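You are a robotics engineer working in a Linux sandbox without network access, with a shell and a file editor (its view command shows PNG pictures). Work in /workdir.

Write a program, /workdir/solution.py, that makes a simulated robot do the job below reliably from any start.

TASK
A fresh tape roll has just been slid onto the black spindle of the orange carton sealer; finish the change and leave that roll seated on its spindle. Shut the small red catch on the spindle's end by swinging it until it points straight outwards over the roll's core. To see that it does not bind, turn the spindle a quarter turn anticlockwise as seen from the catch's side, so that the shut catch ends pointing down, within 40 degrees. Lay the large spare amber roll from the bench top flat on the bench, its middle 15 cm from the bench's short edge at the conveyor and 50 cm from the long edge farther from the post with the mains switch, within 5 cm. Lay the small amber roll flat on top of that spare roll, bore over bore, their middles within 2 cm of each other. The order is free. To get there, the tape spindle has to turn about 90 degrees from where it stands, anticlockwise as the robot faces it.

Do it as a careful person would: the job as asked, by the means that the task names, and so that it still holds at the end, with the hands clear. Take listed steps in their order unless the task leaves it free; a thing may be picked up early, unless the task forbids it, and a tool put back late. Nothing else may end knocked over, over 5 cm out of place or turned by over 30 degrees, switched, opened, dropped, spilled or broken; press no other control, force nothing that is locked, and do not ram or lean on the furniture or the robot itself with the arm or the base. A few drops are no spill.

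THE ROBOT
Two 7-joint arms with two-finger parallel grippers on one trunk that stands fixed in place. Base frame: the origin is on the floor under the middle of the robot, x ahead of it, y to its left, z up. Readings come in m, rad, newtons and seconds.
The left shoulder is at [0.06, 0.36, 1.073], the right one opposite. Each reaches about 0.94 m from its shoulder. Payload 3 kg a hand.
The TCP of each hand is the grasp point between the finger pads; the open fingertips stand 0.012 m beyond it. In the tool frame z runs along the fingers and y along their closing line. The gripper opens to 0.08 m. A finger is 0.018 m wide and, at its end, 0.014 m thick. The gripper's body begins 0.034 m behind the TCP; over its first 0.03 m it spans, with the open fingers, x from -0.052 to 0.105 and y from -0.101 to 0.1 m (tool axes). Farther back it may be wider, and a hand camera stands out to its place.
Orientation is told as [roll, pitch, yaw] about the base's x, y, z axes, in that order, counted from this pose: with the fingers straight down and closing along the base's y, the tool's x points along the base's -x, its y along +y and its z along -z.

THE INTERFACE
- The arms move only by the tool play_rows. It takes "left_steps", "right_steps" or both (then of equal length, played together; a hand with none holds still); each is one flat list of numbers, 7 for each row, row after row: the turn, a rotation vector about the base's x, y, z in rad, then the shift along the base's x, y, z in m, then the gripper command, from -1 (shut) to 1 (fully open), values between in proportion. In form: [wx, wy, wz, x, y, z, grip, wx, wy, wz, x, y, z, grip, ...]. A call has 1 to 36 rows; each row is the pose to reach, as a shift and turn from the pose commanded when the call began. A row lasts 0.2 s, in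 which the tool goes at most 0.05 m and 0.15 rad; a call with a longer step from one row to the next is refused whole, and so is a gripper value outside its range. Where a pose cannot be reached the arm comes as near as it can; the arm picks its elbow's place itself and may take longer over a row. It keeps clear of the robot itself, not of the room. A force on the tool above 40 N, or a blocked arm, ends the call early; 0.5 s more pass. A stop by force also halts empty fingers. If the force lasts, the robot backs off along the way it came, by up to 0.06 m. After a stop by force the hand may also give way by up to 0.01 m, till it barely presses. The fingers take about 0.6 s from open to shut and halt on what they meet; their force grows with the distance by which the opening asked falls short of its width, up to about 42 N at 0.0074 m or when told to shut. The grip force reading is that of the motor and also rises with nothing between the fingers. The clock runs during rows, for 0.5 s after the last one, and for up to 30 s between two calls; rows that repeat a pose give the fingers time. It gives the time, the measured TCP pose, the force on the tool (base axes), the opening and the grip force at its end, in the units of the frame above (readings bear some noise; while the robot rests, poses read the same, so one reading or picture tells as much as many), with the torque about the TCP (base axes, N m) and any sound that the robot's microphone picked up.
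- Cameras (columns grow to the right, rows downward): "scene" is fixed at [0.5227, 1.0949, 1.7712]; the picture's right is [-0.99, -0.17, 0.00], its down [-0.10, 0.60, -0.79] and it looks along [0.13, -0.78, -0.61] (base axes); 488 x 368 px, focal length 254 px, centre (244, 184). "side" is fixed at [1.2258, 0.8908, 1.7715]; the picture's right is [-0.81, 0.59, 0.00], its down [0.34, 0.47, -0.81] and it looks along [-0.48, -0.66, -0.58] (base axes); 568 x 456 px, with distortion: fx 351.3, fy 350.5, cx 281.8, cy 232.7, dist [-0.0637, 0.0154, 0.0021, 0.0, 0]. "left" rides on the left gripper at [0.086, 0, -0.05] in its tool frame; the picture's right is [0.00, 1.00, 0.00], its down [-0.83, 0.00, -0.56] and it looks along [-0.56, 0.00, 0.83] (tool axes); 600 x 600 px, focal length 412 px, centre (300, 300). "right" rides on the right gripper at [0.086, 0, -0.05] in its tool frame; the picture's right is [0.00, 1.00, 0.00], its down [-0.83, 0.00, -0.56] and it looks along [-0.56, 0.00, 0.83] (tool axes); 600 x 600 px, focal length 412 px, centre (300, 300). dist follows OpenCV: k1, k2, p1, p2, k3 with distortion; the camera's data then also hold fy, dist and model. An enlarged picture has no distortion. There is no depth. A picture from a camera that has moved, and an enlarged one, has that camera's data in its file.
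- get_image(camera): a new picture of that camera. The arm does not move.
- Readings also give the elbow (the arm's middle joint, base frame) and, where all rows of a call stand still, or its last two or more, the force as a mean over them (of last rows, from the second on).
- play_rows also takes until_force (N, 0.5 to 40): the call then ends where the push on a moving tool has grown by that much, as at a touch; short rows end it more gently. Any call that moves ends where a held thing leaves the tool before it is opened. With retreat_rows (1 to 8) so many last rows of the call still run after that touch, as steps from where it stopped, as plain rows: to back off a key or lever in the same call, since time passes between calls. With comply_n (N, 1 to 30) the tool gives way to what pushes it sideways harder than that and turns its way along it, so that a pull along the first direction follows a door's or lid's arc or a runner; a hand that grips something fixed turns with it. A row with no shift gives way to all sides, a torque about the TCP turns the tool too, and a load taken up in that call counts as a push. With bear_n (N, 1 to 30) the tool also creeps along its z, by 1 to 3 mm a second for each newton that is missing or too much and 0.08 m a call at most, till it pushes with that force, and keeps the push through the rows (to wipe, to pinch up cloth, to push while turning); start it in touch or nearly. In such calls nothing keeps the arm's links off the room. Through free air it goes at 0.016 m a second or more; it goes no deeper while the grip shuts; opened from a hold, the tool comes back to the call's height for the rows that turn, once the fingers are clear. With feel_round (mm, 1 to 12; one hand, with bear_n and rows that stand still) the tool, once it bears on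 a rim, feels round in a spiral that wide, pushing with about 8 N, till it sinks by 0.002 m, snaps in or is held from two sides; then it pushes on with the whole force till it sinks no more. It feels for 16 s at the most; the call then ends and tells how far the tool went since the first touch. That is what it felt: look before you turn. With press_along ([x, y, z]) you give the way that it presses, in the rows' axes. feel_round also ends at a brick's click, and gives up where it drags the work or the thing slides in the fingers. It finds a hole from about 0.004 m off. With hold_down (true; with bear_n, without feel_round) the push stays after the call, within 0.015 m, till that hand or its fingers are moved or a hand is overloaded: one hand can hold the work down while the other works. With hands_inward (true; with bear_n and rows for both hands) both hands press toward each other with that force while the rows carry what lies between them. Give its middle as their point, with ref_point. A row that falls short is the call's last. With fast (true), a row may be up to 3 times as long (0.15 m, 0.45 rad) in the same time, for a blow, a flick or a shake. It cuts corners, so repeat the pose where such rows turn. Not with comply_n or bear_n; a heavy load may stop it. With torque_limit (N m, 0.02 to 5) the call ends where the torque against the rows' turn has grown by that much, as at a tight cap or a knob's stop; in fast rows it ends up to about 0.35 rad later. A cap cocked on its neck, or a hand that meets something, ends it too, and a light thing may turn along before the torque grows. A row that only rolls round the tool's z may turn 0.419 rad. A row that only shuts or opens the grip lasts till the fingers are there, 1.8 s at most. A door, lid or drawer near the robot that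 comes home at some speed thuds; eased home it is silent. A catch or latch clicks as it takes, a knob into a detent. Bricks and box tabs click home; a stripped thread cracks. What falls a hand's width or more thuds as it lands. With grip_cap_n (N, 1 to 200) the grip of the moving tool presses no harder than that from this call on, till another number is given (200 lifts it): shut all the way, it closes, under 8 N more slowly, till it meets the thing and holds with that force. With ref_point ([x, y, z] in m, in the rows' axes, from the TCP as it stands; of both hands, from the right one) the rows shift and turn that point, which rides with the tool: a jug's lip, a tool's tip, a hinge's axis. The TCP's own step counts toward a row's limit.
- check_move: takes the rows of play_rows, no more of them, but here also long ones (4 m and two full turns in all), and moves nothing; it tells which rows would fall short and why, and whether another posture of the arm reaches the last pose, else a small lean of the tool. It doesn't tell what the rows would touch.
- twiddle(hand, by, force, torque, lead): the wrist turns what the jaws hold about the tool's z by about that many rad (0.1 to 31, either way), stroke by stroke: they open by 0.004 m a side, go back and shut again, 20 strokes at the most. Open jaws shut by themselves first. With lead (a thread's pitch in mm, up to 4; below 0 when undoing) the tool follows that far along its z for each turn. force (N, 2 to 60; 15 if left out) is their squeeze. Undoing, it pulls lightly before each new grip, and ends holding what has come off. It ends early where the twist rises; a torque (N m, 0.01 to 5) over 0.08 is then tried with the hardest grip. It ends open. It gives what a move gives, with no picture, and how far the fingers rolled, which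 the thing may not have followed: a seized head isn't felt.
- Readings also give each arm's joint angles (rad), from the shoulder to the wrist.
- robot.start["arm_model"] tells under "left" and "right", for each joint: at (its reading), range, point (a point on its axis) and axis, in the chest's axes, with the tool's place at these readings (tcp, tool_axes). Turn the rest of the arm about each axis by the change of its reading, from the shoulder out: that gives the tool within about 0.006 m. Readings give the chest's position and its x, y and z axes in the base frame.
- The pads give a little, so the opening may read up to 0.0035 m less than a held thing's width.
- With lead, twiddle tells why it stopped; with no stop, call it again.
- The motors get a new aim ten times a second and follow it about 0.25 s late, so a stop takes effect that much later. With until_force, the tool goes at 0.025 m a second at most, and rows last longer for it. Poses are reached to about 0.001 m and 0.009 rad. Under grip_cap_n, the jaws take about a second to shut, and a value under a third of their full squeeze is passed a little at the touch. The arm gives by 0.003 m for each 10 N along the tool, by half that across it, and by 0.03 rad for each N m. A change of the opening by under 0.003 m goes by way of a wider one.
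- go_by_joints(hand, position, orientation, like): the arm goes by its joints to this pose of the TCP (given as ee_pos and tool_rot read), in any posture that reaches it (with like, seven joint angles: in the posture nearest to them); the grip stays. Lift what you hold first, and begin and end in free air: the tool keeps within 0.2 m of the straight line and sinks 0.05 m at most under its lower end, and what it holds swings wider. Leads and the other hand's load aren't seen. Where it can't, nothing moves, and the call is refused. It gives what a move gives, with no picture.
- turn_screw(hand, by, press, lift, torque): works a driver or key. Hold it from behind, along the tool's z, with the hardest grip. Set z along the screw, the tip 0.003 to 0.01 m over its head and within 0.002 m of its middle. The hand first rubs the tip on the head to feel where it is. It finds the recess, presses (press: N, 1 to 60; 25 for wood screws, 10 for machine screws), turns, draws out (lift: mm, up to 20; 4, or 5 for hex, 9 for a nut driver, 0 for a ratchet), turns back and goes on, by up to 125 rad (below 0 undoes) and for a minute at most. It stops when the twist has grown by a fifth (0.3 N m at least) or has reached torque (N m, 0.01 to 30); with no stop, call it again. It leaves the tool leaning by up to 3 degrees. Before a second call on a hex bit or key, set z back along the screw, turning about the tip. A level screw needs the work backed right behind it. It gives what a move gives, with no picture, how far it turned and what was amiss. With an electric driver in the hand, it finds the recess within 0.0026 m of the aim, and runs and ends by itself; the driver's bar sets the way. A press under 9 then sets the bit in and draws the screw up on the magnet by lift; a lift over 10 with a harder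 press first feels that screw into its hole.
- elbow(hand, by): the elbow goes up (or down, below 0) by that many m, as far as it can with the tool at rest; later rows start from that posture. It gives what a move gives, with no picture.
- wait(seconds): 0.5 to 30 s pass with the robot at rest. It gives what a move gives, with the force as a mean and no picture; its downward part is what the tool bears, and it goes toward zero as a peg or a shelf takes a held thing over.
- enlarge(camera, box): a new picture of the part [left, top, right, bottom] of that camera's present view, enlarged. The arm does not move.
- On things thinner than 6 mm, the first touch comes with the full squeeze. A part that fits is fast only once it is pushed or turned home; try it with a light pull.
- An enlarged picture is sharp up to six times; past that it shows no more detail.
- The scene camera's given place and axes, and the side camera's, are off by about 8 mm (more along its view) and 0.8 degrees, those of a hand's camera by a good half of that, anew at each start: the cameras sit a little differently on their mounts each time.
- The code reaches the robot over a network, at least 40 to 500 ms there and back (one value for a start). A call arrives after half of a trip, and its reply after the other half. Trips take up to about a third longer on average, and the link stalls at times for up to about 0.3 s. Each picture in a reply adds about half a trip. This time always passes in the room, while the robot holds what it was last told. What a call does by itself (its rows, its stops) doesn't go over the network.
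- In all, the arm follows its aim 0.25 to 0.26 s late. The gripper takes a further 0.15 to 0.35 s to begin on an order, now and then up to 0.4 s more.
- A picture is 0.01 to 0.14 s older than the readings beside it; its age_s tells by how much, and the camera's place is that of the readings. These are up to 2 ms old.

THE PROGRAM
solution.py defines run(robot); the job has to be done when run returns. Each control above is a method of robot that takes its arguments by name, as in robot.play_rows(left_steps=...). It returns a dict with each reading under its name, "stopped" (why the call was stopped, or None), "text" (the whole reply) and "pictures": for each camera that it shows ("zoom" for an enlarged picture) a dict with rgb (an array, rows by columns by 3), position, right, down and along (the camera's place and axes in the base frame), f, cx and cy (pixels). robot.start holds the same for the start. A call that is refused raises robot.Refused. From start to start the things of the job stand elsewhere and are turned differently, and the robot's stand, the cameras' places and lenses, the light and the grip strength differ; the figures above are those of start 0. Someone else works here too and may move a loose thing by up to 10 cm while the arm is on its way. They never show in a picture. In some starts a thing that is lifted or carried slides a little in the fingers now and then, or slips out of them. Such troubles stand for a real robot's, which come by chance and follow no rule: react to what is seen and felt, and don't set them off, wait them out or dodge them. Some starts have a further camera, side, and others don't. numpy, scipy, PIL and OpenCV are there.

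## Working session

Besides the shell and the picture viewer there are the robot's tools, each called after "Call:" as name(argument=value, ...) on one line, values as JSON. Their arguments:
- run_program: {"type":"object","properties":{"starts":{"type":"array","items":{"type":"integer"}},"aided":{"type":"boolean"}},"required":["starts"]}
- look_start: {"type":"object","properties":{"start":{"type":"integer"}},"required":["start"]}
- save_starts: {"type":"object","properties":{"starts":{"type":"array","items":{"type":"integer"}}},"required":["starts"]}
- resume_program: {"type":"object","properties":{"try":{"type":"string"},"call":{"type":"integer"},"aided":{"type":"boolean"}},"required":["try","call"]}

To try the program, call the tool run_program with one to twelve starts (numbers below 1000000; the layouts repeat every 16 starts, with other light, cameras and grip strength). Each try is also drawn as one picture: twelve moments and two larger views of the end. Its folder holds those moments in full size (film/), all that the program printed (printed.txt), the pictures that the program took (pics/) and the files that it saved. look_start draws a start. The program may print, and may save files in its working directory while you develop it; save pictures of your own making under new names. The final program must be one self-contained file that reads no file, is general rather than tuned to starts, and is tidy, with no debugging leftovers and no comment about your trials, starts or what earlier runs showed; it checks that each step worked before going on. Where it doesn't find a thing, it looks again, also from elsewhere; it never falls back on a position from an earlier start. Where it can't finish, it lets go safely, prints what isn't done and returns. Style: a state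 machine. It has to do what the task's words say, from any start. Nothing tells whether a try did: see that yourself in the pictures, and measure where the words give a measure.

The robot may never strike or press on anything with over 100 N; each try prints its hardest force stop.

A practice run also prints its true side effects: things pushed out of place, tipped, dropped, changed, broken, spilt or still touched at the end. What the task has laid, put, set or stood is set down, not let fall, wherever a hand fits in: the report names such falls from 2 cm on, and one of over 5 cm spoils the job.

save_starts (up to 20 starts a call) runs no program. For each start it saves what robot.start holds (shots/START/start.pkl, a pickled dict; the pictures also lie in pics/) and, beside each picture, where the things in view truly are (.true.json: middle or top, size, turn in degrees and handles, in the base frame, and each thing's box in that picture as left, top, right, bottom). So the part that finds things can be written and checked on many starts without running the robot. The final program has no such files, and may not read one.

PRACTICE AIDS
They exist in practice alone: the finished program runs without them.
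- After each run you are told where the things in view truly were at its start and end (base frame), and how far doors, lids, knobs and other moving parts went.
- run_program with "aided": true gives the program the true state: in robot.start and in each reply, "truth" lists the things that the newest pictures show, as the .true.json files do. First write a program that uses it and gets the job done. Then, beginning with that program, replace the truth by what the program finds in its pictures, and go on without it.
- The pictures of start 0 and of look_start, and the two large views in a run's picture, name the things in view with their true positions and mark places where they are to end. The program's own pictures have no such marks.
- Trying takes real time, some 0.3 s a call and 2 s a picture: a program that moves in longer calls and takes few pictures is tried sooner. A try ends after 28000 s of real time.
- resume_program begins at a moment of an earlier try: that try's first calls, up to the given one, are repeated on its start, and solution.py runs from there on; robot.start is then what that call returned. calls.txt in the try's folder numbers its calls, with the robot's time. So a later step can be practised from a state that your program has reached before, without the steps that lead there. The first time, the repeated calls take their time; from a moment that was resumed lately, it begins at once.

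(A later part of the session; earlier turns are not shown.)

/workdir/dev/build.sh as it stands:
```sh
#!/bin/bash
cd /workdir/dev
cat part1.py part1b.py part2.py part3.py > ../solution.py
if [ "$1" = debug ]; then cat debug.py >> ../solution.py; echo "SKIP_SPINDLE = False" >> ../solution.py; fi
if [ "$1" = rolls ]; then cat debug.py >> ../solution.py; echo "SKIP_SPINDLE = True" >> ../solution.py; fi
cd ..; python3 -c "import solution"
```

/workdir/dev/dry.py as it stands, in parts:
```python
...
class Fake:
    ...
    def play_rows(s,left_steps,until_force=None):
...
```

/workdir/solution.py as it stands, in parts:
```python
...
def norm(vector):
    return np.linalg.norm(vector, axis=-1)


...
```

Call:
resume_program(try="040_start455694", call=82)

```text
start 455694: the program ran to its end; ended at 210 s after 0 calls; force stops 0; side effects: spare roll is still touched; picture: runs/044_start455694/film.png
truly, at the start (base frame, m): tape roll catch middle [0.775, -0.409, 1.318], turned to 100.0 degrees (shut 0.0, open 120.0); tape spindle middle [0.824, -0.429, 1.311], turned to 0.0 degrees (shut 0.0, open 360.0); spare machine tape roll middle [0.595, 0.398, 0.74], turned -35.0 degrees; hand tape roll middle [0.576, 0.666, 0.74], turned 92.0 degrees; mains isolator middle [0.267, 0.02, 1.125], turned to 45.0 degrees (shut -45.0, open 45.0)
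truly, at the end (base frame, m): tape roll catch middle [0.775, -0.43, 1.281], turned to 0.1 degrees (shut 0.0, open 120.0); tape spindle middle [0.824, -0.429, 1.311], turned to 90.8 degrees (shut 0.0, open 360.0); spare machine tape roll middle [0.88, 0.417, 0.74], turned -23.0 degrees; hand tape roll middle [0.576, 0.666, 0.74], turned 92.0 degrees; large tape roll middle [0.823, -0.43, 1.309], turned 90.0 degrees; steel roller middle [0.804, 0.23, 0.691], turned to 0.0 degrees (shut 0.0, open 360.0); steel roller middle [0.804, 0.165, 0.691], turned to 0.0 degrees (shut 0.0, open 360.0); steel roller middle [0.804, 0.1, 0.691], turned to 0.0 degrees (shut 0.0, open 360.0); pressure wheel middle [0.676, -0.466, 0.946], turned to 0.0 degrees (shut 0.0, open 360.0); pressure wheel middle [0.676, -0.586, 0.946], turned to 0.0 degrees (shut 0.0, open 360.0); tape applying roller middle [0.819, -0.546, 0.976], turned to 0.0 degrees (shut 0.0, open 360.0); steel roller middle [0.804, 0.035, 0.691], turned to 0.0 degrees (shut 0.0, open 360.0); main switch middle [1.195, 0.215, 0.757], turned to 45.0 degrees (shut -45.0, open 45.0)
truly, parts that move: tape roll catch turns from 0 (shut) to 120 (open) degrees: 100 at the start, 0 to 100 on the way, 0.1 at the end; tape spindle turns from 0 (shut) to 360 (open) degrees: 0 at the start, 0 to 90.8 on the way, 90.8 at the end; mains isolator turns from -45 (shut) to 45 (open) degrees: 45 at the start, 45 to 45 on the way, 45 at the end; tape applying roller turns from 0 (shut) to 360 (open) degrees: 0 at the start, 0 to 0 on the way, 0 at the end; pressure wheel turns from 0 (shut) to 360 (open) degrees: 0 at the start, 0 to 0 on the way, 0 at the end; pressure wheel turns from 0 (shut) to 360 (open) degrees: 0 at the start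, 0 to 0 on the way, 0 at the end; pressure wheel turns from 0 (shut) to 360 (open) degrees: 0 at the start, 0 to 0 on the way, 0 at the end; steel roller turns from 0 (shut) to 360 (open) degrees: 0 at the start, 0 to 0 on the way, 0 at the end
['time_s: 209.6', 'left_ee_pos: [0.828, 0.4645, 0.7557]', 'left_tool_rot: [0.0, 0.449, -2.35]', 'left_ft_force: [0.0, 1.3, -4.5]', 'left_moment: [-0.36, -0.39, 0.01]', 'left_finger_gap: 0.068', 'left_finger_force: 22.8', 'left_joint angles: [-0.806, 1.484, 1.143, 1.309, -1.847, 1.079, -1.698]', 'left_elbow: [0.3357, 0.5369, 1.0685]', "left joints allow a turn about the tool's z of: [1.92, -3.84]", "stopped in row 3 (left hand): the force on the tool changed by as much as was asked; the commanded pose now lies on the row's line, as far along as the tool got"]
stopped: stopped in row 3 (left hand): the force on the tool changed by as much as was asked; the commanded pose now lies on the row's line, as far along as the tool got
```

```bash
cd /workdir && cp dev/good_037.py solution.py && for d in $(ls -d runs/04[3-9]*); do echo $d; cat $d/printed.txt; tail -8 $d/calls.txt; done
```

```text
runs/043_start300000
['time_s: 167.6', 'left_ee_pos: [0.5908, 0.4956, 0.7529]', 'left_tool_rot: [0.004, 0.436, -2.366]', 'left_ft_force: [-1.9, -1.2, -3.8]', 'left_moment: [-0.48, -0.22, -0.45]', 'left_finger_gap: 0.0693', 'left_finger_force: 23.6', 'left_joint angles: [1.93, -0.915, -2.241, 2.199, -1.915, 0.737, -1.258]', 'left_elbow: [0.2194, 0.6023, 1.2262]', "left joints allow a turn about the tool's z of: [2.443, -3.665]"]
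stopped: None
69 157.0 s play_rows
70 157.2 s get_image
71 159.4 s play_rows
72 161.7 s play_rows
73 163.7 s play_rows
74 165.0 s play_rows
75 165.3 s get_image
76 167.6 s play_rows
runs/044_start455694
['time_s: 209.6', 'left_ee_pos: [0.828, 0.4645, 0.7557]', 'left_tool_rot: [0.0, 0.449, -2.35]', 'left_ft_force: [0.0, 1.3, -4.5]', 'left_moment: [-0.36, -0.39, 0.01]', 'left_finger_gap: 0.068', 'left_finger_force: 22.8', 'left_joint angles: [-0.806, 1.484, 1.143, 1.309, -1.847, 1.079, -1.698]', 'left_elbow: [0.3357, 0.5369, 1.0685]', "left joints allow a turn about the tool's z of: [1.92, -3.84]", "stopped in row 3 (left hand): the force on the tool changed by as much as was asked; the commanded pose now lies on the row's line, as far along as the tool got"]
stopped: stopped in row 3 (left hand): the force on the tool changed by as much as was asked; the commanded pose now lies on the row's line, as far along as the tool got
75 188.2 s get_image
76 193.8 s play_rows
77 199.6 s play_rows
78 204.8 s play_rows
79 205.1 s get_image
80 207.1 s play_rows
81 207.7 s get_image
82 209.6 s play_rows
```

```bash
cd /workdir && dev/build.sh debug && tail -3 solution.py
```

```text
    if SKIP_SPINDLE: SpindleJob.run = lambda self: True
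    _run(Proxy())
SKIP_SPINDLE = False
```

Call:
run_program(starts=[455694,300000,153327], aided=true)

```text
start 455694: the program ran to its end; ended at 295 s after 118 calls; force stops 0; side effects: none; picture: runs/045_start455694/film.png
truly, at the start (base frame, m): tape roll catch middle [0.775, -0.409, 1.318], turned to 100.0 degrees (shut 0.0, open 120.0); tape spindle middle [0.824, -0.429, 1.311], turned to 0.0 degrees (shut 0.0, open 360.0); spare machine tape roll middle [0.595, 0.398, 0.74], turned -35.0 degrees; hand tape roll middle [0.576, 0.666, 0.74], turned 92.0 degrees; mains isolator middle [0.267, 0.02, 1.125], turned to 45.0 degrees (shut -45.0, open 45.0)
truly, at the end (base frame, m): tape roll catch middle [0.775, -0.429, 1.281], turned to 0.0 degrees (shut 0.0, open 120.0); tape spindle middle [0.824, -0.429, 1.311], turned to 89.1 degrees (shut 0.0, open 360.0); spare machine tape roll middle [0.875, 0.415, 0.74], turned -27.0 degrees; hand tape roll middle [0.875, 0.415, 0.788], turned 92.0 degrees; large tape roll middle [0.823, -0.43, 1.309], turned 90.0 degrees; pressure wheel middle [0.676, -0.466, 0.946], turned to 0.0 degrees (shut 0.0, open 360.0); steel roller middle [0.804, 0.23, 0.691], turned to 0.0 degrees (shut 0.0, open 360.0); pressure wheel middle [0.676, -0.586, 0.946], turned to 0.0 degrees (shut 0.0, open 360.0); tape applying roller middle [0.819, -0.546, 0.976], turned to 0.0 degrees (shut 0.0, open 360.0); steel roller middle [0.804, 0.165, 0.691], turned to 0.0 degrees (shut 0.0, open 360.0)
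truly, parts that move: tape roll catch turns from 0 (shut) to 120 (open) degrees: 100 at the start, -0 to 100.2 on the way, 0 at the end; tape spindle turns from 0 (shut) to 360 (open) degrees: 0 at the start, 0 to 89.1 on the way, 89.1 at the end; mains isolator turns from -45 (shut) to 45 (open) degrees: 45 at the start, 45 to 45 on the way, 45 at the end; pressure wheel turns from 0 (shut) to 360 (open) degrees: 0 at the start, 0 to 0 on the way, 0 at the end; pressure wheel turns from 0 (shut) to 360 (open) degrees: 0 at the start, 0 to 0 on the way, 0 at the end; tape applying roller turns from 0 (shut) to 360 (open) degrees: 0 at the start, 0 to 0 on the way, 0 at the end; sprung roller arm slides from 0 (shut) to 20 (open) mm: -0 at the start, -0 to -0 on the way, -0 at the end; pressure wheel turns from 0 (shut) to 360 (open) degrees: 0 at the start, 0 to 0 on the way, 0 at the end

start 300000: the program ran to its end; ended at 269 s after 116 calls; force stops 0; side effects: none; picture: runs/045_start300000/film.png
truly, at the start (base frame, m): tape roll catch middle [0.775, -0.359, 1.318], turned to 100.0 degrees (shut 0.0, open 120.0); tape spindle middle [0.824, -0.379, 1.311], turned to 0.0 degrees (shut 0.0, open 360.0); spare machine tape roll middle [0.635, 0.425, 0.74], turned -23.0 degrees; hand tape roll middle [0.666, 0.633, 0.74], turned -2.0 degrees; mains isolator middle [0.267, 0.07, 1.125], turned to 45.0 degrees (shut -45.0, open 45.0)
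truly, at the end (base frame, m): tape roll catch middle [0.775, -0.379, 1.281], turned to 0.0 degrees (shut 0.0, open 120.0); tape spindle middle [0.824, -0.379, 1.311], turned to 89.3 degrees (shut 0.0, open 360.0); spare machine tape roll middle [0.878, 0.468, 0.74], turned -23.0 degrees; hand tape roll middle [0.88, 0.468, 0.788], turned 2.0 degrees; large tape roll middle [0.823, -0.38, 1.309], turned 90.0 degrees; pressure wheel middle [0.676, -0.416, 0.946], turned to 0.0 degrees (shut 0.0, open 360.0); steel roller middle [0.804, 0.28, 0.691], turned to 0.0 degrees (shut 0.0, open 360.0); sprung roller arm middle [0.816, -0.486, 0.99], slid to -0.0 (shut 0.0, open 0.02); pressure wheel middle [0.676, -0.536, 0.946], turned to 0.0 degrees (shut 0.0, open 360.0); tape applying roller middle [0.819, -0.496, 0.976], turned to 0.0 degrees (shut 0.0, open 360.0); steel roller middle [0.804, 0.215, 0.691], turned to 0.0 degrees (shut 0.0, open 360.0)
truly, parts that move: tape roll catch turns from 0 (shut) to 120 (open) degrees: 100 at the start, 0 to 100 on the way, 0 at the end; tape spindle turns from 0 (shut) to 360 (open) degrees: 0 at the start, 0 to 89.3 on the way, 89.3 at the end; mains isolator turns from -45 (shut) to 45 (open) degrees: 45 at the start, 45 to 45 on the way, 45 at the end; pressure wheel turns from 0 (shut) to 360 (open) degrees: 0 at the start, 0 to 0 on the way, 0 at the end; pressure wheel turns from 0 (shut) to 360 (open) degrees: 0 at the start, 0 to 0 on the way, 0 at the end; tape applying roller turns from 0 (shut) to 360 (open) degrees: 0 at the start, 0 to 0 on the way, 0 at the end; sprung roller arm slides from 0 (shut) to 20 (open) mm: -0 at the start, -0 to -0 on the way, -0 at the end; pressure wheel turns from 0 (shut) to 360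 (open) degrees: 0 at the start, 0 to 0 on the way, 0 at the end

start 153327: the program ran to its end; ended at 247 s after 119 calls; force stops 0; side effects: none; picture: runs/045_start153327/film.png
truly, at the start (base frame, m): tape roll catch middle [0.775, -0.409, 1.318], turned to 100.0 degrees (shut 0.0, open 120.0); tape spindle middle [0.824, -0.429, 1.311], turned to 0.0 degrees (shut 0.0, open 360.0); spare machine tape roll middle [0.612, 0.368, 0.74], turned -104.0 degrees; hand tape roll middle [0.539, 0.618, 0.74], turned 70.0 degrees; mains isolator middle [0.267, 0.02, 1.125], turned to 45.0 degrees (shut -45.0, open 45.0)
truly, at the end (base frame, m): tape roll catch middle [0.775, -0.429, 1.281], turned to 0.0 degrees (shut 0.0, open 120.0); tape spindle middle [0.824, -0.429, 1.311], turned to 89.3 degrees (shut 0.0, open 360.0); spare machine tape roll middle [0.878, 0.419, 0.74], turned -103.0 degrees; hand tape roll middle [0.881, 0.417, 0.788], turned 101.0 degrees; large tape roll middle [0.823, -0.43, 1.309], turned 90.0 degrees; pressure wheel middle [0.676, -0.466, 0.946], turned to 0.0 degrees (shut 0.0, open 360.0); steel roller middle [0.804, 0.23, 0.691], turned to 0.0 degrees (shut 0.0, open 360.0); pressure wheel middle [0.676, -0.586, 0.946], turned to 0.0 degrees (shut 0.0, open 360.0); tape applying roller middle [0.819, -0.546, 0.976], turned to 0.0 degrees (shut 0.0, open 360.0); steel roller middle [0.804, 0.165, 0.691], turned to 0.0 degrees (shut 0.0, open 360.0)
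truly, parts that move: tape roll catch turns from 0 (shut) to 120 (open) degrees: 100 at the start, -0 to 100 on the way, 0 at the end; tape spindle turns from 0 (shut) to 360 (open) degrees: 0 at the start, 0 to 89.3 on the way, 89.3 at the end; mains isolator turns from -45 (shut) to 45 (open) degrees: 45 at the start, 45 to 45 on the way, 45 at the end; pressure wheel turns from 0 (shut) to 360 (open) degrees: 0 at the start, 0 to 0 on the way, 0 at the end; pressure wheel turns from 0 (shut) to 360 (open) degrees: 0 at the start, 0 to 0 on the way, 0 at the end; tape applying roller turns from 0 (shut) to 360 (open) degrees: 0 at the start, 0 to 0 on the way, 0 at the end; sprung roller arm slides from 0 (shut) to 20 (open) mm: -0 at the start, -0 to -0 on the way, -0 at the end; pressure wheel turns from 0 (shut) to 360 (open) degrees: 0 at the start, 0 to 0 on the way, 0 at the end
```

```bash
cd /workdir && cp dev/good_037.py solution.py && for d in runs/045*; do echo $d; grep -n -i "stopped" $d/replies.txt | cut -c1-220; done; d=runs/045_start455694; awk '/^grip/{c++} c==1' $d/log.txt | sed -e "s/'q'.*\] //" | cut -c1-260 | head -50
```

```text
runs/045_start153327
604:stopped in row 4 (right hand): the held thing left the tool; the commanded pose is now the measured one
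1181:stopped in row 17 (left hand): the force on the tool changed by as much as was asked; the commanded pose now lies on the row's line, as far along as the tool got
1224:stopped in row 2 (left hand): the force on the tool changed by as much as was asked; the commanded pose now lies on the row's line, as far along as the tool got
1675:stopped in row 6 (left hand): the force on the tool changed by as much as was asked; the commanded pose now lies on the row's line, as far along as the tool got
runs/045_start300000
1201:stopped in row 2 (left hand): the force on the tool changed by as much as was asked; the commanded pose now lies on the row's line, as far along as the tool got
1629:stopped in row 6 (left hand): the force on the tool changed by as much as was asked; the commanded pose now lies on the row's line, as far along as the tool got
runs/045_start455694
1222:stopped in row 2 (left hand): the force on the tool changed by as much as was asked; the commanded pose now lies on the row's line, as far along as the tool got
1671:stopped in row 6 (left hand): the force on the tool changed by as much as was asked; the commanded pose now lies on the row's line, as far along as the tool got
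grip
      l 173.8 4 {'until_force': 5} [0.5526, 0.4516, 0.7826] F [0.4, 0.1, -0.6] M [0.01, 0.01, 0.03] gap 0.08 0.1 q [-1.452, 1.033, 1.155, 2.402, -2.014, 0.946, -1.332]  
      l 176.4 8 {'until_force': 5} [0.5524, 0.4508, 0.7513] F [0.0, 0.2, -0.6] M [0.01, -0.01, 0.0] gap 0.08 0.1 q [-1.398, 1.079, 1.077, 2.363, -2.079, 0.932, -1.297]  
      pic [('spare', [0.595, 0.398, 0.74], 0), ('hand ', [0.576, 0.666, 0.74], 0)]
      l 179.3 4 {} [0.5521, 0.4513, 0.7513] F [-1.3, 2.6, 0.3] M [0.04, 0.02, -0.02] gap 0.0726 1.6 q [-1.4, 1.079, 1.077, 2.363, -2.079, 0.932, -1.299]  
      l 181.4 4 {} [0.5517, 0.4518, 0.7513] F [-0.9, 1.8, 0.0] M [0.02, 0.05, -0.13] gap 0.0689 6.5 q [-1.401, 1.077, 1.075, 2.363, -2.08, 0.929, -1.302]  
      l 183.6 4 {} [0.5518, 0.4501, 0.7512] F [-1.9, -3.1, 0.5] M [-0.08, 0.18, -0.3] gap 0.0679 22.5 q [-1.4, 1.077, 1.075, 2.365, -2.08, 0.925, -1.307]  
      l 185.0 2 {} [0.5518, 0.4501, 0.7512] F [-0.1, 0.7, 0.1] M [-0.15, 0.21, -0.3] gap 0.0679 22.7 q [-1.4, 1.077, 1.075, 2.365, -2.08, 0.925, -1.307]  
   = [('large', [0.5955, 0.3943, 0.7404], 0.2), ('small', [0.5763, 0.6632, 0.7394], 0.0)] side 129 hold [0. 0. 0.] 
carry
      pic [('spare', [0.597, 0.396, 0.74], 0), ('hand ', [0.576, 0.666, 0.74], 0)]
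      l 191.7 21 {'until_force': 25} [0.6429, 0.4514, 0.7506] F [-0.6, -0.5, -4.1] M [-0.03, -0.03, -0.09] gap 0.0677 22.5 q [-1.213, 1.194, 1.077, 2.08, -1.963, 0.986, -1.393]  
      l 196.9 20 {'until_force': 25} [0.7343, 0.4535, 0.752] F [-0.8, -0.5, -2.6] M [-0.18, 0.02, -0.25] gap 0.0679 22.9 q [-1.023, 1.312, 1.084, 1.754, -1.892, 1.023, -1.518]  
      l 202.6 20 {'until_force': 25} [0.8226, 0.4537, 0.755] F [-0.8, -0.2, -7.3] M [-0.03, 0.12, -0.18] gap 0.068 22.5 q [-0.785, 1.435, 1.091, 1.339, -1.801, 1.059, -1.665]  
   = [('large', [0.876, 0.4035, 0.7434], 0.2), ('small', [0.5763, 0.6632, 0.7394], 0.0)] side 135 hold [1.8 2.3 0.8] 
carry
      pic [('spare', [0.875, 0.406, 0.742], 1), ('hand ', [0.576, 0.666, 0.74], 0)]
      l 206.0 4 {'until_force': 25} [0.8225, 0.4639, 0.7525] F [0.0, 1.2, -8.2] M [0.21, 0.3, 0.11] gap 0.0676 22.5 q [-0.81, 1.452, 1.105, 1.339, -1.819, 1.049, -1.672]  
   = [('large', [0.8763, 0.4141, 0.7401], 0.6), ('small', [0.5763, 0.6632, 0.7394], 0.0)] side 136 hold [1.3 2.8 2.7] 
carry
      pic [('spare', [0.874, 0.416, 0.741], 0), ('hand ', [0.576, 0.666, 0.74], 0)]
   = [('large', [0.8759, 0.4139, 0.7397], 0.7), ('small', [0.5763, 0.6632, 0.7394], 0.0)] side 136 hold [0.6 2.6 2.8] 
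set_down
      l 208.4 21 {'until_force': 6.459999999999999} [0.8225, 0.4632, 0.7518] F [0.3, 2.0, -6.8] M [0.02, 0.19, 0.02] gap 0.0676 22.6 q [-0.81, 1.45, 1.1, 1.34, -1.817, 1.037, -1.669] stopped in row 2 (left hand): the force on the tool changed by as much as was
      l 209.7 2 {} [0.8226, 0.4633, 0.7518] F [-0.3, -0.5, -1.5] M [0.02, -0.09, 0.05] gap 0.0676 22.2 q [-0.81, 1.45, 1.1, 1.339, -1.817, 1.037, -1.67]  
      l 213.5 4 {} [0.8221, 0.464, 0.7507] F [-0.3, -0.1, -0.8] M [-0.01, -0.02, 0.0] gap 0.0799 0.0 q [-0.81, 1.45, 1.096, 1.339, -1.815, 1.033, -1.672]  
      l 216.6 10 {'until_force': 15} [0.8226, 0.4645, 0.7889] F [-0.3, 0.2, 0.1] M [0.04, 0.0, 0.0] gap 0.0799 0.1 q [-0.833, 1.381, 1.119, 1.386, -1.761, 1.061, -1.682]  
      l 219.2 8 {} [0.8215, 0.4648, 0.9644] F [0.3, -0.5, 0.9] M [0.02, 0.0, 0.01] gap 0.0799 0.1 q [-0.918, 1.169, 1.318, 1.456, -1.574, 1.25, -1.791]  
   = [('large', [0.8755, 0.4136, 0.7394], 0.0), ('small', [0.5763, 0.6632, 0.7394], 0.0)] side 136 hold None 
inspect
      l 222.6 12 {} [0.7486, 0.5594, 1.2104] F [0.1, 0.8, -0.1] M [0.0, -0.04, -0.01] gap 0.0799 0.0 q [-1.185, 0.929, 1.642, 1.386, -1.325, 1.52, -2.1]  
      pic [('spare', [0.875, 0.415, 0.74], 0), ('hand ', [0.576, 0.666, 0.74], 0)]
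   = [('large', [0.875, 0.4135, 0.7394], 0.0), ('small', [0.5758, 0.6643, 0.7394], 0.0)] side 136 hold None 
choose_move
   = [('large', [0.875, 0.4135, 0.7394], 0.0), ('small', [0.5758, 0.6643, 0.7394], 0.0)] side 136 hold None [[0.734, 0.532, 0.763], [0.875, 0.414, 0.811]]
approach
      JOINTS l 226.8 [0.5427, 0.6959, 0.9701] q [-1.941, 0.583, 1.353, 2.248, -1.236, 0.613, -2.098] elbow [0.0645, 0.5674, 1.3259] 
      pic [('spare', [0.875, 0.415, 0.74], 0), ('hand ', [0.576, 0.666, 0.74], 0)]
      l 232.7 19 {'until_force': 8} [0.5438, 0.697, 0.8806] F [0.4, 0.4, 0.8] M [0.02, -0.02, -0.02] gap 0.0419 0.1 q [-1.719, 0.7, 1.073, 2.204, -1.517, 0.55, -1.894]  
      l 237.3 18 {'until_force': 8} [0.5437, 0.696, 0.7956] F [-0.5, 0.0, 0.1] M [0.02, 0.03, -0.01] gap 0.0419 0.0 q [-1.571, 0.864, 0.895, 2.121, -1.773, 0.548, -1.717]  
      pic [('spare', [0.875, 0.415, 0.74], 0), ('hand ', [0.576, 0.666, 0.74], 0)]
   = [('large', [0.875, 0.4135, 0.7394], 0.0), ('small', [0.5773, 0.664, 0.7394], 0.0)] side 136 hold None 
```

```bash
cd /workdir && cmp solution.py dev/good_037.py && echo "clean final in place"; for d in runs/045_start153327 runs/045_start300000; do echo $d; awk '/^grip/{c++} c==1' $d/log.txt | sed -e "s/ q \[[^]]*\]//" | cut -c1-230 | head -34; done; grep -n -B3 -A3 "held thing left" runs/045_start153327/log.txt | sed -e "s/ q \[[^]]*\]//" | cut -c1-230
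```

```text
clean final in place
runs/045_start153327
grip
      l 147.7 4 {'until_force': 5} [0.5626, 0.4173, 0.7822] F [0.5, 0.1, -0.5] M [-0.02, 0.01, -0.04] gap 0.0798 0.2  
      l 149.9 8 {'until_force': 5} [0.5635, 0.4178, 0.7522] F [-0.3, -0.3, 0.8] M [-0.07, 0.02, 0.0] gap 0.0798 0.1  
      pic [('spare', [0.612, 0.368, 0.74], 0), ('hand ', [0.539, 0.618, 0.74], 0)]
      l 151.9 4 {} [0.5634, 0.4177, 0.7523] F [-0.5, 1.0, 0.1] M [0.03, -0.02, 0.03] gap 0.0721 0.0  
      l 153.6 4 {} [0.5632, 0.4177, 0.7524] F [-1.3, 0.4, -0.2] M [-0.02, 0.02, -0.14] gap 0.0695 8.4  
      l 155.4 4 {} [0.563, 0.4177, 0.7524] F [-1.3, 0.1, 1.2] M [0.02, 0.28, -0.4] gap 0.0696 19.5  
      l 156.5 2 {} [0.563, 0.4177, 0.7524] F [-0.5, 0.4, 0.0] M [-0.04, -0.15, -0.39] gap 0.0695 19.6  
   = [('large', [0.6137, 0.3682, 0.7414], 0.0), ('small', [0.541, 0.6188, 0.7403], 0.0)] side 136 hold [0. 0. 0.] 
carry
      pic [('spare', [0.612, 0.368, 0.74], 0), ('hand ', [0.539, 0.618, 0.74], 0)]
      l 160.8 16 {'until_force': 25} [0.5964, 0.4823, 0.7533] F [-2.5, -1.2, -0.6] M [-0.13, 0.01, -0.34] gap 0.0677 16.7  
   = [('large', [0.6465, 0.4322, 0.7416], 0.1), ('small', [0.541, 0.6188, 0.7403], 0.0)] side 135 hold [-0.4  0.1  1. ] 
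carry
      pic [('spare', [0.648, 0.434, 0.74], 0), ('hand ', [0.539, 0.618, 0.74], 0)]
      l 166.8 25 {'until_force': 25} [0.7161, 0.476, 0.7539] F [-0.7, 0.7, -3.4] M [0.02, 0.17, -0.15] gap 0.0677 19.6  
      l 170.9 24 {'until_force': 25} [0.7915, 0.4681, 0.7547] F [1.8, -0.8, -1.5] M [0.26, 0.36, -0.01] gap 0.068 20.3 stopped in row 17 (left hand): the force on the tool changed by as much as was asked; the commanded pose now l 
   = [('large', [0.8448, 0.4205, 0.7418], 0.4), ('small', [0.541, 0.6188, 0.7403], 0.0)] side 135 hold [1.8 0.8 4.3] 
carry
      pic [('spare', [0.844, 0.42, 0.74], 0), ('hand ', [0.539, 0.618, 0.74], 0)]
      l 173.7 9 {'until_force': 25} [0.8252, 0.4673, 0.7549] F [-0.7, 0.6, -2.7] M [0.05, 0.24, -0.2] gap 0.068 19.5  
   = [('large', [0.8787, 0.4194, 0.7411], 0.2), ('small', [0.541, 0.6188, 0.7403], 0.0)] side 135 hold [1.5 1.1 5.5] 
carry
      pic [('spare', [0.877, 0.419, 0.74], 0), ('hand ', [0.539, 0.618, 0.74], 0)]
   = [('large', [0.8787, 0.4192, 0.7404], 0.4), ('small', [0.541, 0.6188, 0.7403], 0.0)] side 135 hold [1.  1.3 6.1] 
set_down
      l 175.2 21 {'until_force': 4.8100000000000005} [0.8263, 0.4675, 0.7549] F [2.7, -0.3, -1.1] M [0.3, 0.24, 0.07] gap 0.068 19.5 stopped in row 2 (left hand): the force on the tool changed by as much as was asked; the commande
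      l 176.2 2 {} [0.8263, 0.4675, 0.7549] F [0.2, -0.5, -0.3] M [0.28, 0.09, 0.02] gap 0.068 19.5  
      l 178.1 4 {} [0.8256, 0.468, 0.7545] F [-0.1, 0.8, 0.0] M [0.0, 0.01, 0.03] gap 0.0799 0.1  
      l 180.8 10 {'until_force': 15} [0.8268, 0.4673, 0.7941] F [-0.2, 0.2, -0.5] M [-0.02, 0.0, 0.01] gap 0.0799 0.1  
      l 183.1 8 {} [0.8277, 0.4681, 0.9658] F [0.3, 0.9, -1.2] M [0.04, 0.02, 0.03] gap 0.0799 0.0  
   = [('large', [0.879, 0.4198, 0.7403], 0.0), ('small', [0.541, 0.6188, 0.7403], 0.0)] side 135 hold None 
inspect
      l 186.1 12 {} [0.7299, 0.5392, 1.2112] F [-0.5, 0.4, -0.3] M [0.0, 0.05, -0.02] gap 0.0799 0.0  
runs/045_start300000
grip
      l 167.5 4 {'until_force': 5} [0.5835, 0.4741, 0.7843] F [-0.7, -0.2, -0.5] M [-0.01, -0.01, 0.01] gap 0.0799 0.1  
      l 169.9 8 {'until_force': 5} [0.5841, 0.475, 0.753] F [-0.7, -0.5, -0.1] M [0.02, 0.02, -0.01] gap 0.0799 0.1  
      pic [('spare', [0.635, 0.425, 0.74], 0), ('hand ', [0.666, 0.633, 0.74], 0)]
      l 172.5 4 {} [0.5843, 0.4749, 0.7532] F [1.6, -1.2, 0.3] M [0.0, 0.02, -0.04] gap 0.0724 0.1  
      l 174.4 4 {} [0.5844, 0.4745, 0.7532] F [1.7, -1.9, 0.3] M [0.02, -0.02, -0.01] gap 0.0691 9.8  
      l 176.4 4 {} [0.5844, 0.4745, 0.7532] F [1.1, -2.5, -0.5] M [0.01, 0.08, -0.02] gap 0.0692 24.0  
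      l 177.7 2 {} [0.5844, 0.4745, 0.7532] F [2.3, -2.2, -0.1] M [-0.05, -0.14, 0.04] gap 0.0692 24.5  
   = [('large', [0.6357, 0.4258, 0.7418], 0.4), ('small', [0.6657, 0.6339, 0.7414], 0.0)] side 137 hold [0. 0. 0.] 
carry
      pic [('spare', [0.634, 0.426, 0.74], 0), ('hand ', [0.666, 0.633, 0.74], 0)]
      l 180.8 8 {'until_force': 25} [0.607, 0.4959, 0.7535] F [-2.3, 0.6, -6.1] M [-0.35, -0.11, -0.37] gap 0.0691 23.7  
   = [('large', [0.6561, 0.4464, 0.7426], 0.3), ('small', [0.6657, 0.6339, 0.7414], 0.0)] side 135 hold [ 0.  -1.2 -0.1] 
carry
      pic [('spare', [0.656, 0.445, 0.74], 0), ('hand ', [0.666, 0.633, 0.74], 0)]
      l 187.0 24 {'until_force': 25} [0.7212, 0.5065, 0.7534] F [-2.0, 0.2, -6.5] M [-0.29, -0.05, -0.15] gap 0.0692 23.0  
      l 192.5 23 {'until_force': 25} [0.828, 0.5167, 0.7569] F [-0.9, -0.1, -7.4] M [-0.09, 0.16, -0.08] gap 0.0685 22.9  
   = [('large', [0.8774, 0.4676, 0.7448], 0.3), ('small', [0.6657, 0.6339, 0.7414], 0.0)] side 135 hold [-0.5 -1.2  0.2] 
carry
      pic [('spare', [0.878, 0.468, 0.742], 1), ('hand ', [0.666, 0.633, 0.74], 0)]
   = [('large', [0.8783, 0.4683, 0.7433], 1.2), ('small', [0.6657, 0.6339, 0.7414], 0.0)] side 135 hold [-0.2 -0.7  1.9] 
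set_down
      l 194.4 21 {'until_force': 6.220000000000001} [0.8278, 0.5162, 0.755] F [-0.9, -0.7, -6.9] M [-0.2, -0.1, -0.09] gap 0.0685 22.4 stopped in row 2 (left hand): the force on the tool changed by as much as was asked; the comman
      l 195.7 2 {} [0.828, 0.5168, 0.7542] F [-0.3, 1.3, -5.0] M [-0.4, -0.41, 0.0] gap 0.0685 22.5  
      l 198.2 4 {} [0.8279, 0.5168, 0.754] F [0.0, -0.3, -0.8] M [0.02, -0.02, -0.02] gap 0.0797 0.0  
      l 201.0 10 {'until_force': 15} [0.8271, 0.5182, 0.7931] F [0.2, -1.3, 0.7] M [0.0, -0.02, 0.0] gap 0.0797 0.1  
      l 203.6 8 {} [0.828, 0.5167, 0.9646] F [0.3, 0.4, 0.6] M [0.0, 0.02, 0.03] gap 0.0797 0.0  
   = [('large', [0.8783, 0.4681, 0.7414], 0.0), ('small', [0.6657, 0.6339, 0.7414], 0.0)] side 135 hold None 
inspect
      l 206.3 9 {} [0.7853, 0.5651, 1.1518] F [0.5, 0.9, -0.5] M [-0.01, -0.02, 0.01] gap 0.0797 0.0  
      pic [('spare', [0.878, 0.468, 0.74], 0), ('hand ', [0.666, 0.633, 0.74], 0)]
   = [('large', [0.879, 0.4686, 0.7414], 0.0), ('small', [0.6662, 0.634, 0.7414], 0.0)] side 135 hold None 
choose_move
   = [('large', [0.879, 0.4686, 0.7414], 0.0), ('small', [0.6662, 0.634, 0.7414], 0.0)] side 134 hold None [[0.734, 0.581, 0.765], [0.879, 0.469, 0.813]]
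34-      r 75.7 12 {'until_force': 5} [0.7639, -0.4021, 1.3098] F [-0.1, 0.4, -0.3] M [-0.03, 0.01, -0.01] gap 0.022 0.0  
35-      r 77.5 4 {} [0.7639, -0.4022, 1.3098] F [-0.2, -0.5, 0.2] M [0.0, 0.0, 0.0] gap 0.0119 0.1  
36-      r 79.0 4 {} [0.7639, -0.4022, 1.3098] F [-0.3, -0.5, 0.2] M [0.02, 0.02, 0.01] gap 0.0088 0.1  
37:      r 81.7 4 {} [0.764, -0.4026, 1.3087] F [-0.1, 0.5, -0.7] M [0.01, 0.04, 0.01] gap 0.0063 2.7 stopped in row 4 (right hand): the held thing left the tool; the commanded pose is now the measured one 
38-      r 83.3 4 {} [0.764, -0.4026, 1.3086] F [0.9, 0.7, -0.1] M [0.01, 0.0, -0.04] gap 0.0062 19.5  
39-      r 84.4 2 {} [0.764, -0.4026, 1.3086] F [-0.3, -0.1, -0.7] M [0.01, 0.03, 0.13] gap 0.0062 19.7  
40-      r 88.3 16 {'until_force': 18} [0.7638, -0.4291, 1.2836] F [0.3, 1.8, 1.0] M [-0.01, 0.18, -0.06] gap 0.0062 20.3  
```

```bash
cd /workdir && cat > dev/slide_exp.py <<'E'
import numpy as np
def run(robot):
    st = {"p": np.array(robot.start["left_ee_pos"]) if "left_ee_pos" in robot.start else None}
    def play(ps, grip, **o):
        steps = []
        for p in ps:
            steps += [0, 0, 0, *(p - st["p"]), grip]
        r = robot.play_rows(left_steps=[float(v) for v in steps], **o)
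        st["p"] = np.array(r["left_ee_pos"])
        return r
    def slide(end, grip, guard):
        stops = 0
        while np.linalg.norm((end - st["p"])[:2]) > 0.004 and stops < 12:
            d = end - st["p"]; n = int(np.linalg.norm(d) / 0.005) + 1
            ps = [st["p"] + d * (i + 1) / n for i in range(min(n, 28))]
            r = play(ps + ps[-1:], grip, until_force=guard)
            if r["stopped"]:
                stops += 1
                print("   STOP", r["left_ee_pos"], r["left_ft_force"], r["left_moment"], r["left_finger_gap"], r["stopped"][:110])
        print("  leg end", r["left_ee_pos"], r["left_ft_force"], r["left_finger_gap"], r["left_finger_force"], "stops", stops)
    p0 = st["p"].copy()
    for name, lift, grip in (("gripped +2mm", 0.002, -1), ("gripped +6mm", 0.006, -1), ("loose", 0.0, 2 * 0.074 / 0.08 - 1)):
        print(name)
        play([p0 + [0, 0, lift]] * 4, grip)
        for trip in range(3 if grip == -1 else 2):
            slide(p0 + [0.26, 0.0, lift], grip, 12)
            slide(p0 + [0.0, 0.0, lift], grip, 12)
        play([p0] * 4, grip)
E
cp dev/slide_exp.py solution.py
```

```text
(no output)
```

Call:
resume_program(try="040_start455694", call=74, aided=true)

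```text
start 455694: the program ran to its end; ended at 501 s after 140 calls; force stops 4, the hardest at 40 N; side effects: spare roll is still touched; picture: runs/046_start455694/film.png
truly, at the start (base frame, m): tape roll catch middle [0.775, -0.409, 1.318], turned to 100.0 degrees (shut 0.0, open 120.0); tape spindle middle [0.824, -0.429, 1.311], turned to 0.0 degrees (shut 0.0, open 360.0); spare machine tape roll middle [0.595, 0.398, 0.74], turned -35.0 degrees; hand tape roll middle [0.576, 0.666, 0.74], turned 92.0 degrees; mains isolator middle [0.267, 0.02, 1.125], turned to 45.0 degrees (shut -45.0, open 45.0)
truly, at the end (base frame, m): tape roll catch middle [0.775, -0.43, 1.281], turned to 0.1 degrees (shut 0.0, open 120.0); tape spindle middle [0.824, -0.429, 1.311], turned to 90.8 degrees (shut 0.0, open 360.0); spare machine tape roll middle [0.607, 0.409, 0.74], turned -31.0 degrees; hand tape roll middle [0.576, 0.666, 0.74], turned 92.0 degrees; large tape roll middle [0.823, -0.43, 1.309], turned 90.0 degrees; steel roller middle [0.804, 0.23, 0.691], turned to 0.0 degrees (shut 0.0, open 360.0); pressure wheel middle [0.676, -0.466, 0.946], turned to 0.0 degrees (shut 0.0, open 360.0); steel roller middle [0.804, 0.165, 0.691], turned to 0.0 degrees (shut 0.0, open 360.0); pressure wheel middle [0.676, -0.586, 0.946], turned to 0.0 degrees (shut 0.0, open 360.0); tape applying roller middle [0.819, -0.546, 0.976], turned to 0.0 degrees (shut 0.0, open 360.0); steel roller middle [0.804, 0.1, 0.691], turned to 0.0 degrees (shut 0.0, open 360.0)
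truly, parts that move: tape roll catch turns from 0 (shut) to 120 (open) degrees: 100 at the start, 0 to 100 on the way, 0.1 at the end; tape spindle turns from 0 (shut) to 360 (open) degrees: 0 at the start, 0 to 90.8 on the way, 90.8 at the end; mains isolator turns from -45 (shut) to 45 (open) degrees: 45 at the start, 45 to 45 on the way, 45 at the end; tape applying roller turns from 0 (shut) to 360 (open) degrees: 0 at the start, 0 to 0 on the way, 0 at the end; pressure wheel turns from 0 (shut) to 360 (open) degrees: 0 at the start, 0 to 0 on the way, 0 at the end; pressure wheel turns from 0 (shut) to 360 (open) degrees: 0 at the start, 0 to 0 on the way, 0 at the end; pressure wheel turns from 0 (shut) to 360 (open) degrees: 0 at the start, 0 to 0 on the way, 0 at the end; steel roller turns from 0 (shut) to 360 (open) degrees: 0 at the start, 0 to 0 on the way, 0 at the end
.4557, 0.7562] [-0.6, -2.2, -0.9] [-0.02, 0.0, -0.05] 0.0736 stopped in row 3 (left hand): the force on the tool changed by as much as was asked; the commanded pose now li
  leg end [0.8153, 0.4565, 0.7528] [-3.7, -0.2, 1.6] 0.0756 5.0 stops 8
   STOP [0.8086, 0.4553, 0.7514] [-0.3, 0.1, 0.0] [0.01, -0.04, 0.03] 0.0732 stopped in row 3 (left hand): the held thing left the tool; the commanded pose is now the measured one
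  leg end [0.5541, 0.4559, 0.7515] [4.4, -0.2, 0.2] 0.0747 3.8 stops 1
   STOP [0.5607, 0.4574, 0.7499] [-0.5, 0.2, 0.6] [0.03, 0.0, 0.06] 0.0736 stopped in row 3 (left hand): the held thing left the tool; the commanded pose is now the measured one
   STOP [0.582, 0.4583, 0.7515] [-0.1, -0.4, -0.8] [0.01, 0.0, 0.04] 0.0737 stopped in row 7 (left hand): the force on the tool changed by as much as was asked; the commanded pose now li
   STOP [0.6928, 0.4553, 0.7518] [-0.3, -1.5, 0.2] [-0.01, -0.05, -0.01] 0.0736 stopped in row 24 (left hand): the force on the tool changed by as much as was asked; the commanded pose now l
   STOP [0.7081, 0.4564, 0.751] [-0.2, -0.1, 0.5] [-0.01, 0.02, 0.01] 0.0734 stopped in row 5 (left hand): the force on the tool changed by as much as was asked; the commanded pose now li
   STOP [0.7273, 0.4553, 0.7506] [0.8, -1.5, 0.0] [0.01, -0.01, 0.01] 0.0738 stopped in row 6 (left hand): the force on the tool changed by as much as was asked; the commanded pose now li
   STOP [0.7432, 0.456, 0.7514] [-1.0, -0.5, 0.5] [0.02, 0.02, -0.13] 0.0742 stopped in row 6 (left hand): the force on the tool passed its limit at 40 N (the readings are from after the 
   STOP [0.7951, 0.4551, 0.7522] [-2.9, 0.2, -0.2] [0.06, 0.09, -0.16] 0.0743 stopped in row 13 (left hand): the force on the tool passed its limit at 40 N (the readings are from after the
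  leg end [0.8159, 0.4556, 0.7524] [-4.5, 0.5, -0.5] 0.0756 4.0 stops 7
   STOP [0.8098, 0.4552, 0.7526] [-0.7, -0.8, 1.2] [-0.1, -0.05, -0.08] 0.0736 stopped in row 3 (left hand): the held thing left the tool; the commanded pose is now the measured one
   STOP [0.6455, 0.456, 0.751] [-2.0, 2.0, 0.0] [0.01, 0.01, 0.05] 0.0742 stopped in row 7 (left hand): the force on the tool changed by as much as was asked; the commanded pose now li
   STOP [0.5886, 0.456, 0.7524] [-2.5, 1.7, 0.5] [-0.02, 0.07, 0.09] 0.0742 stopped in row 13 (left hand): the force on the tool changed by as much as was asked; the commanded pose now l
  leg end [0.5586, 0.4542, 0.7532] [3.6, 0.0, 1.0] 0.0753 3.7 stops 3
```

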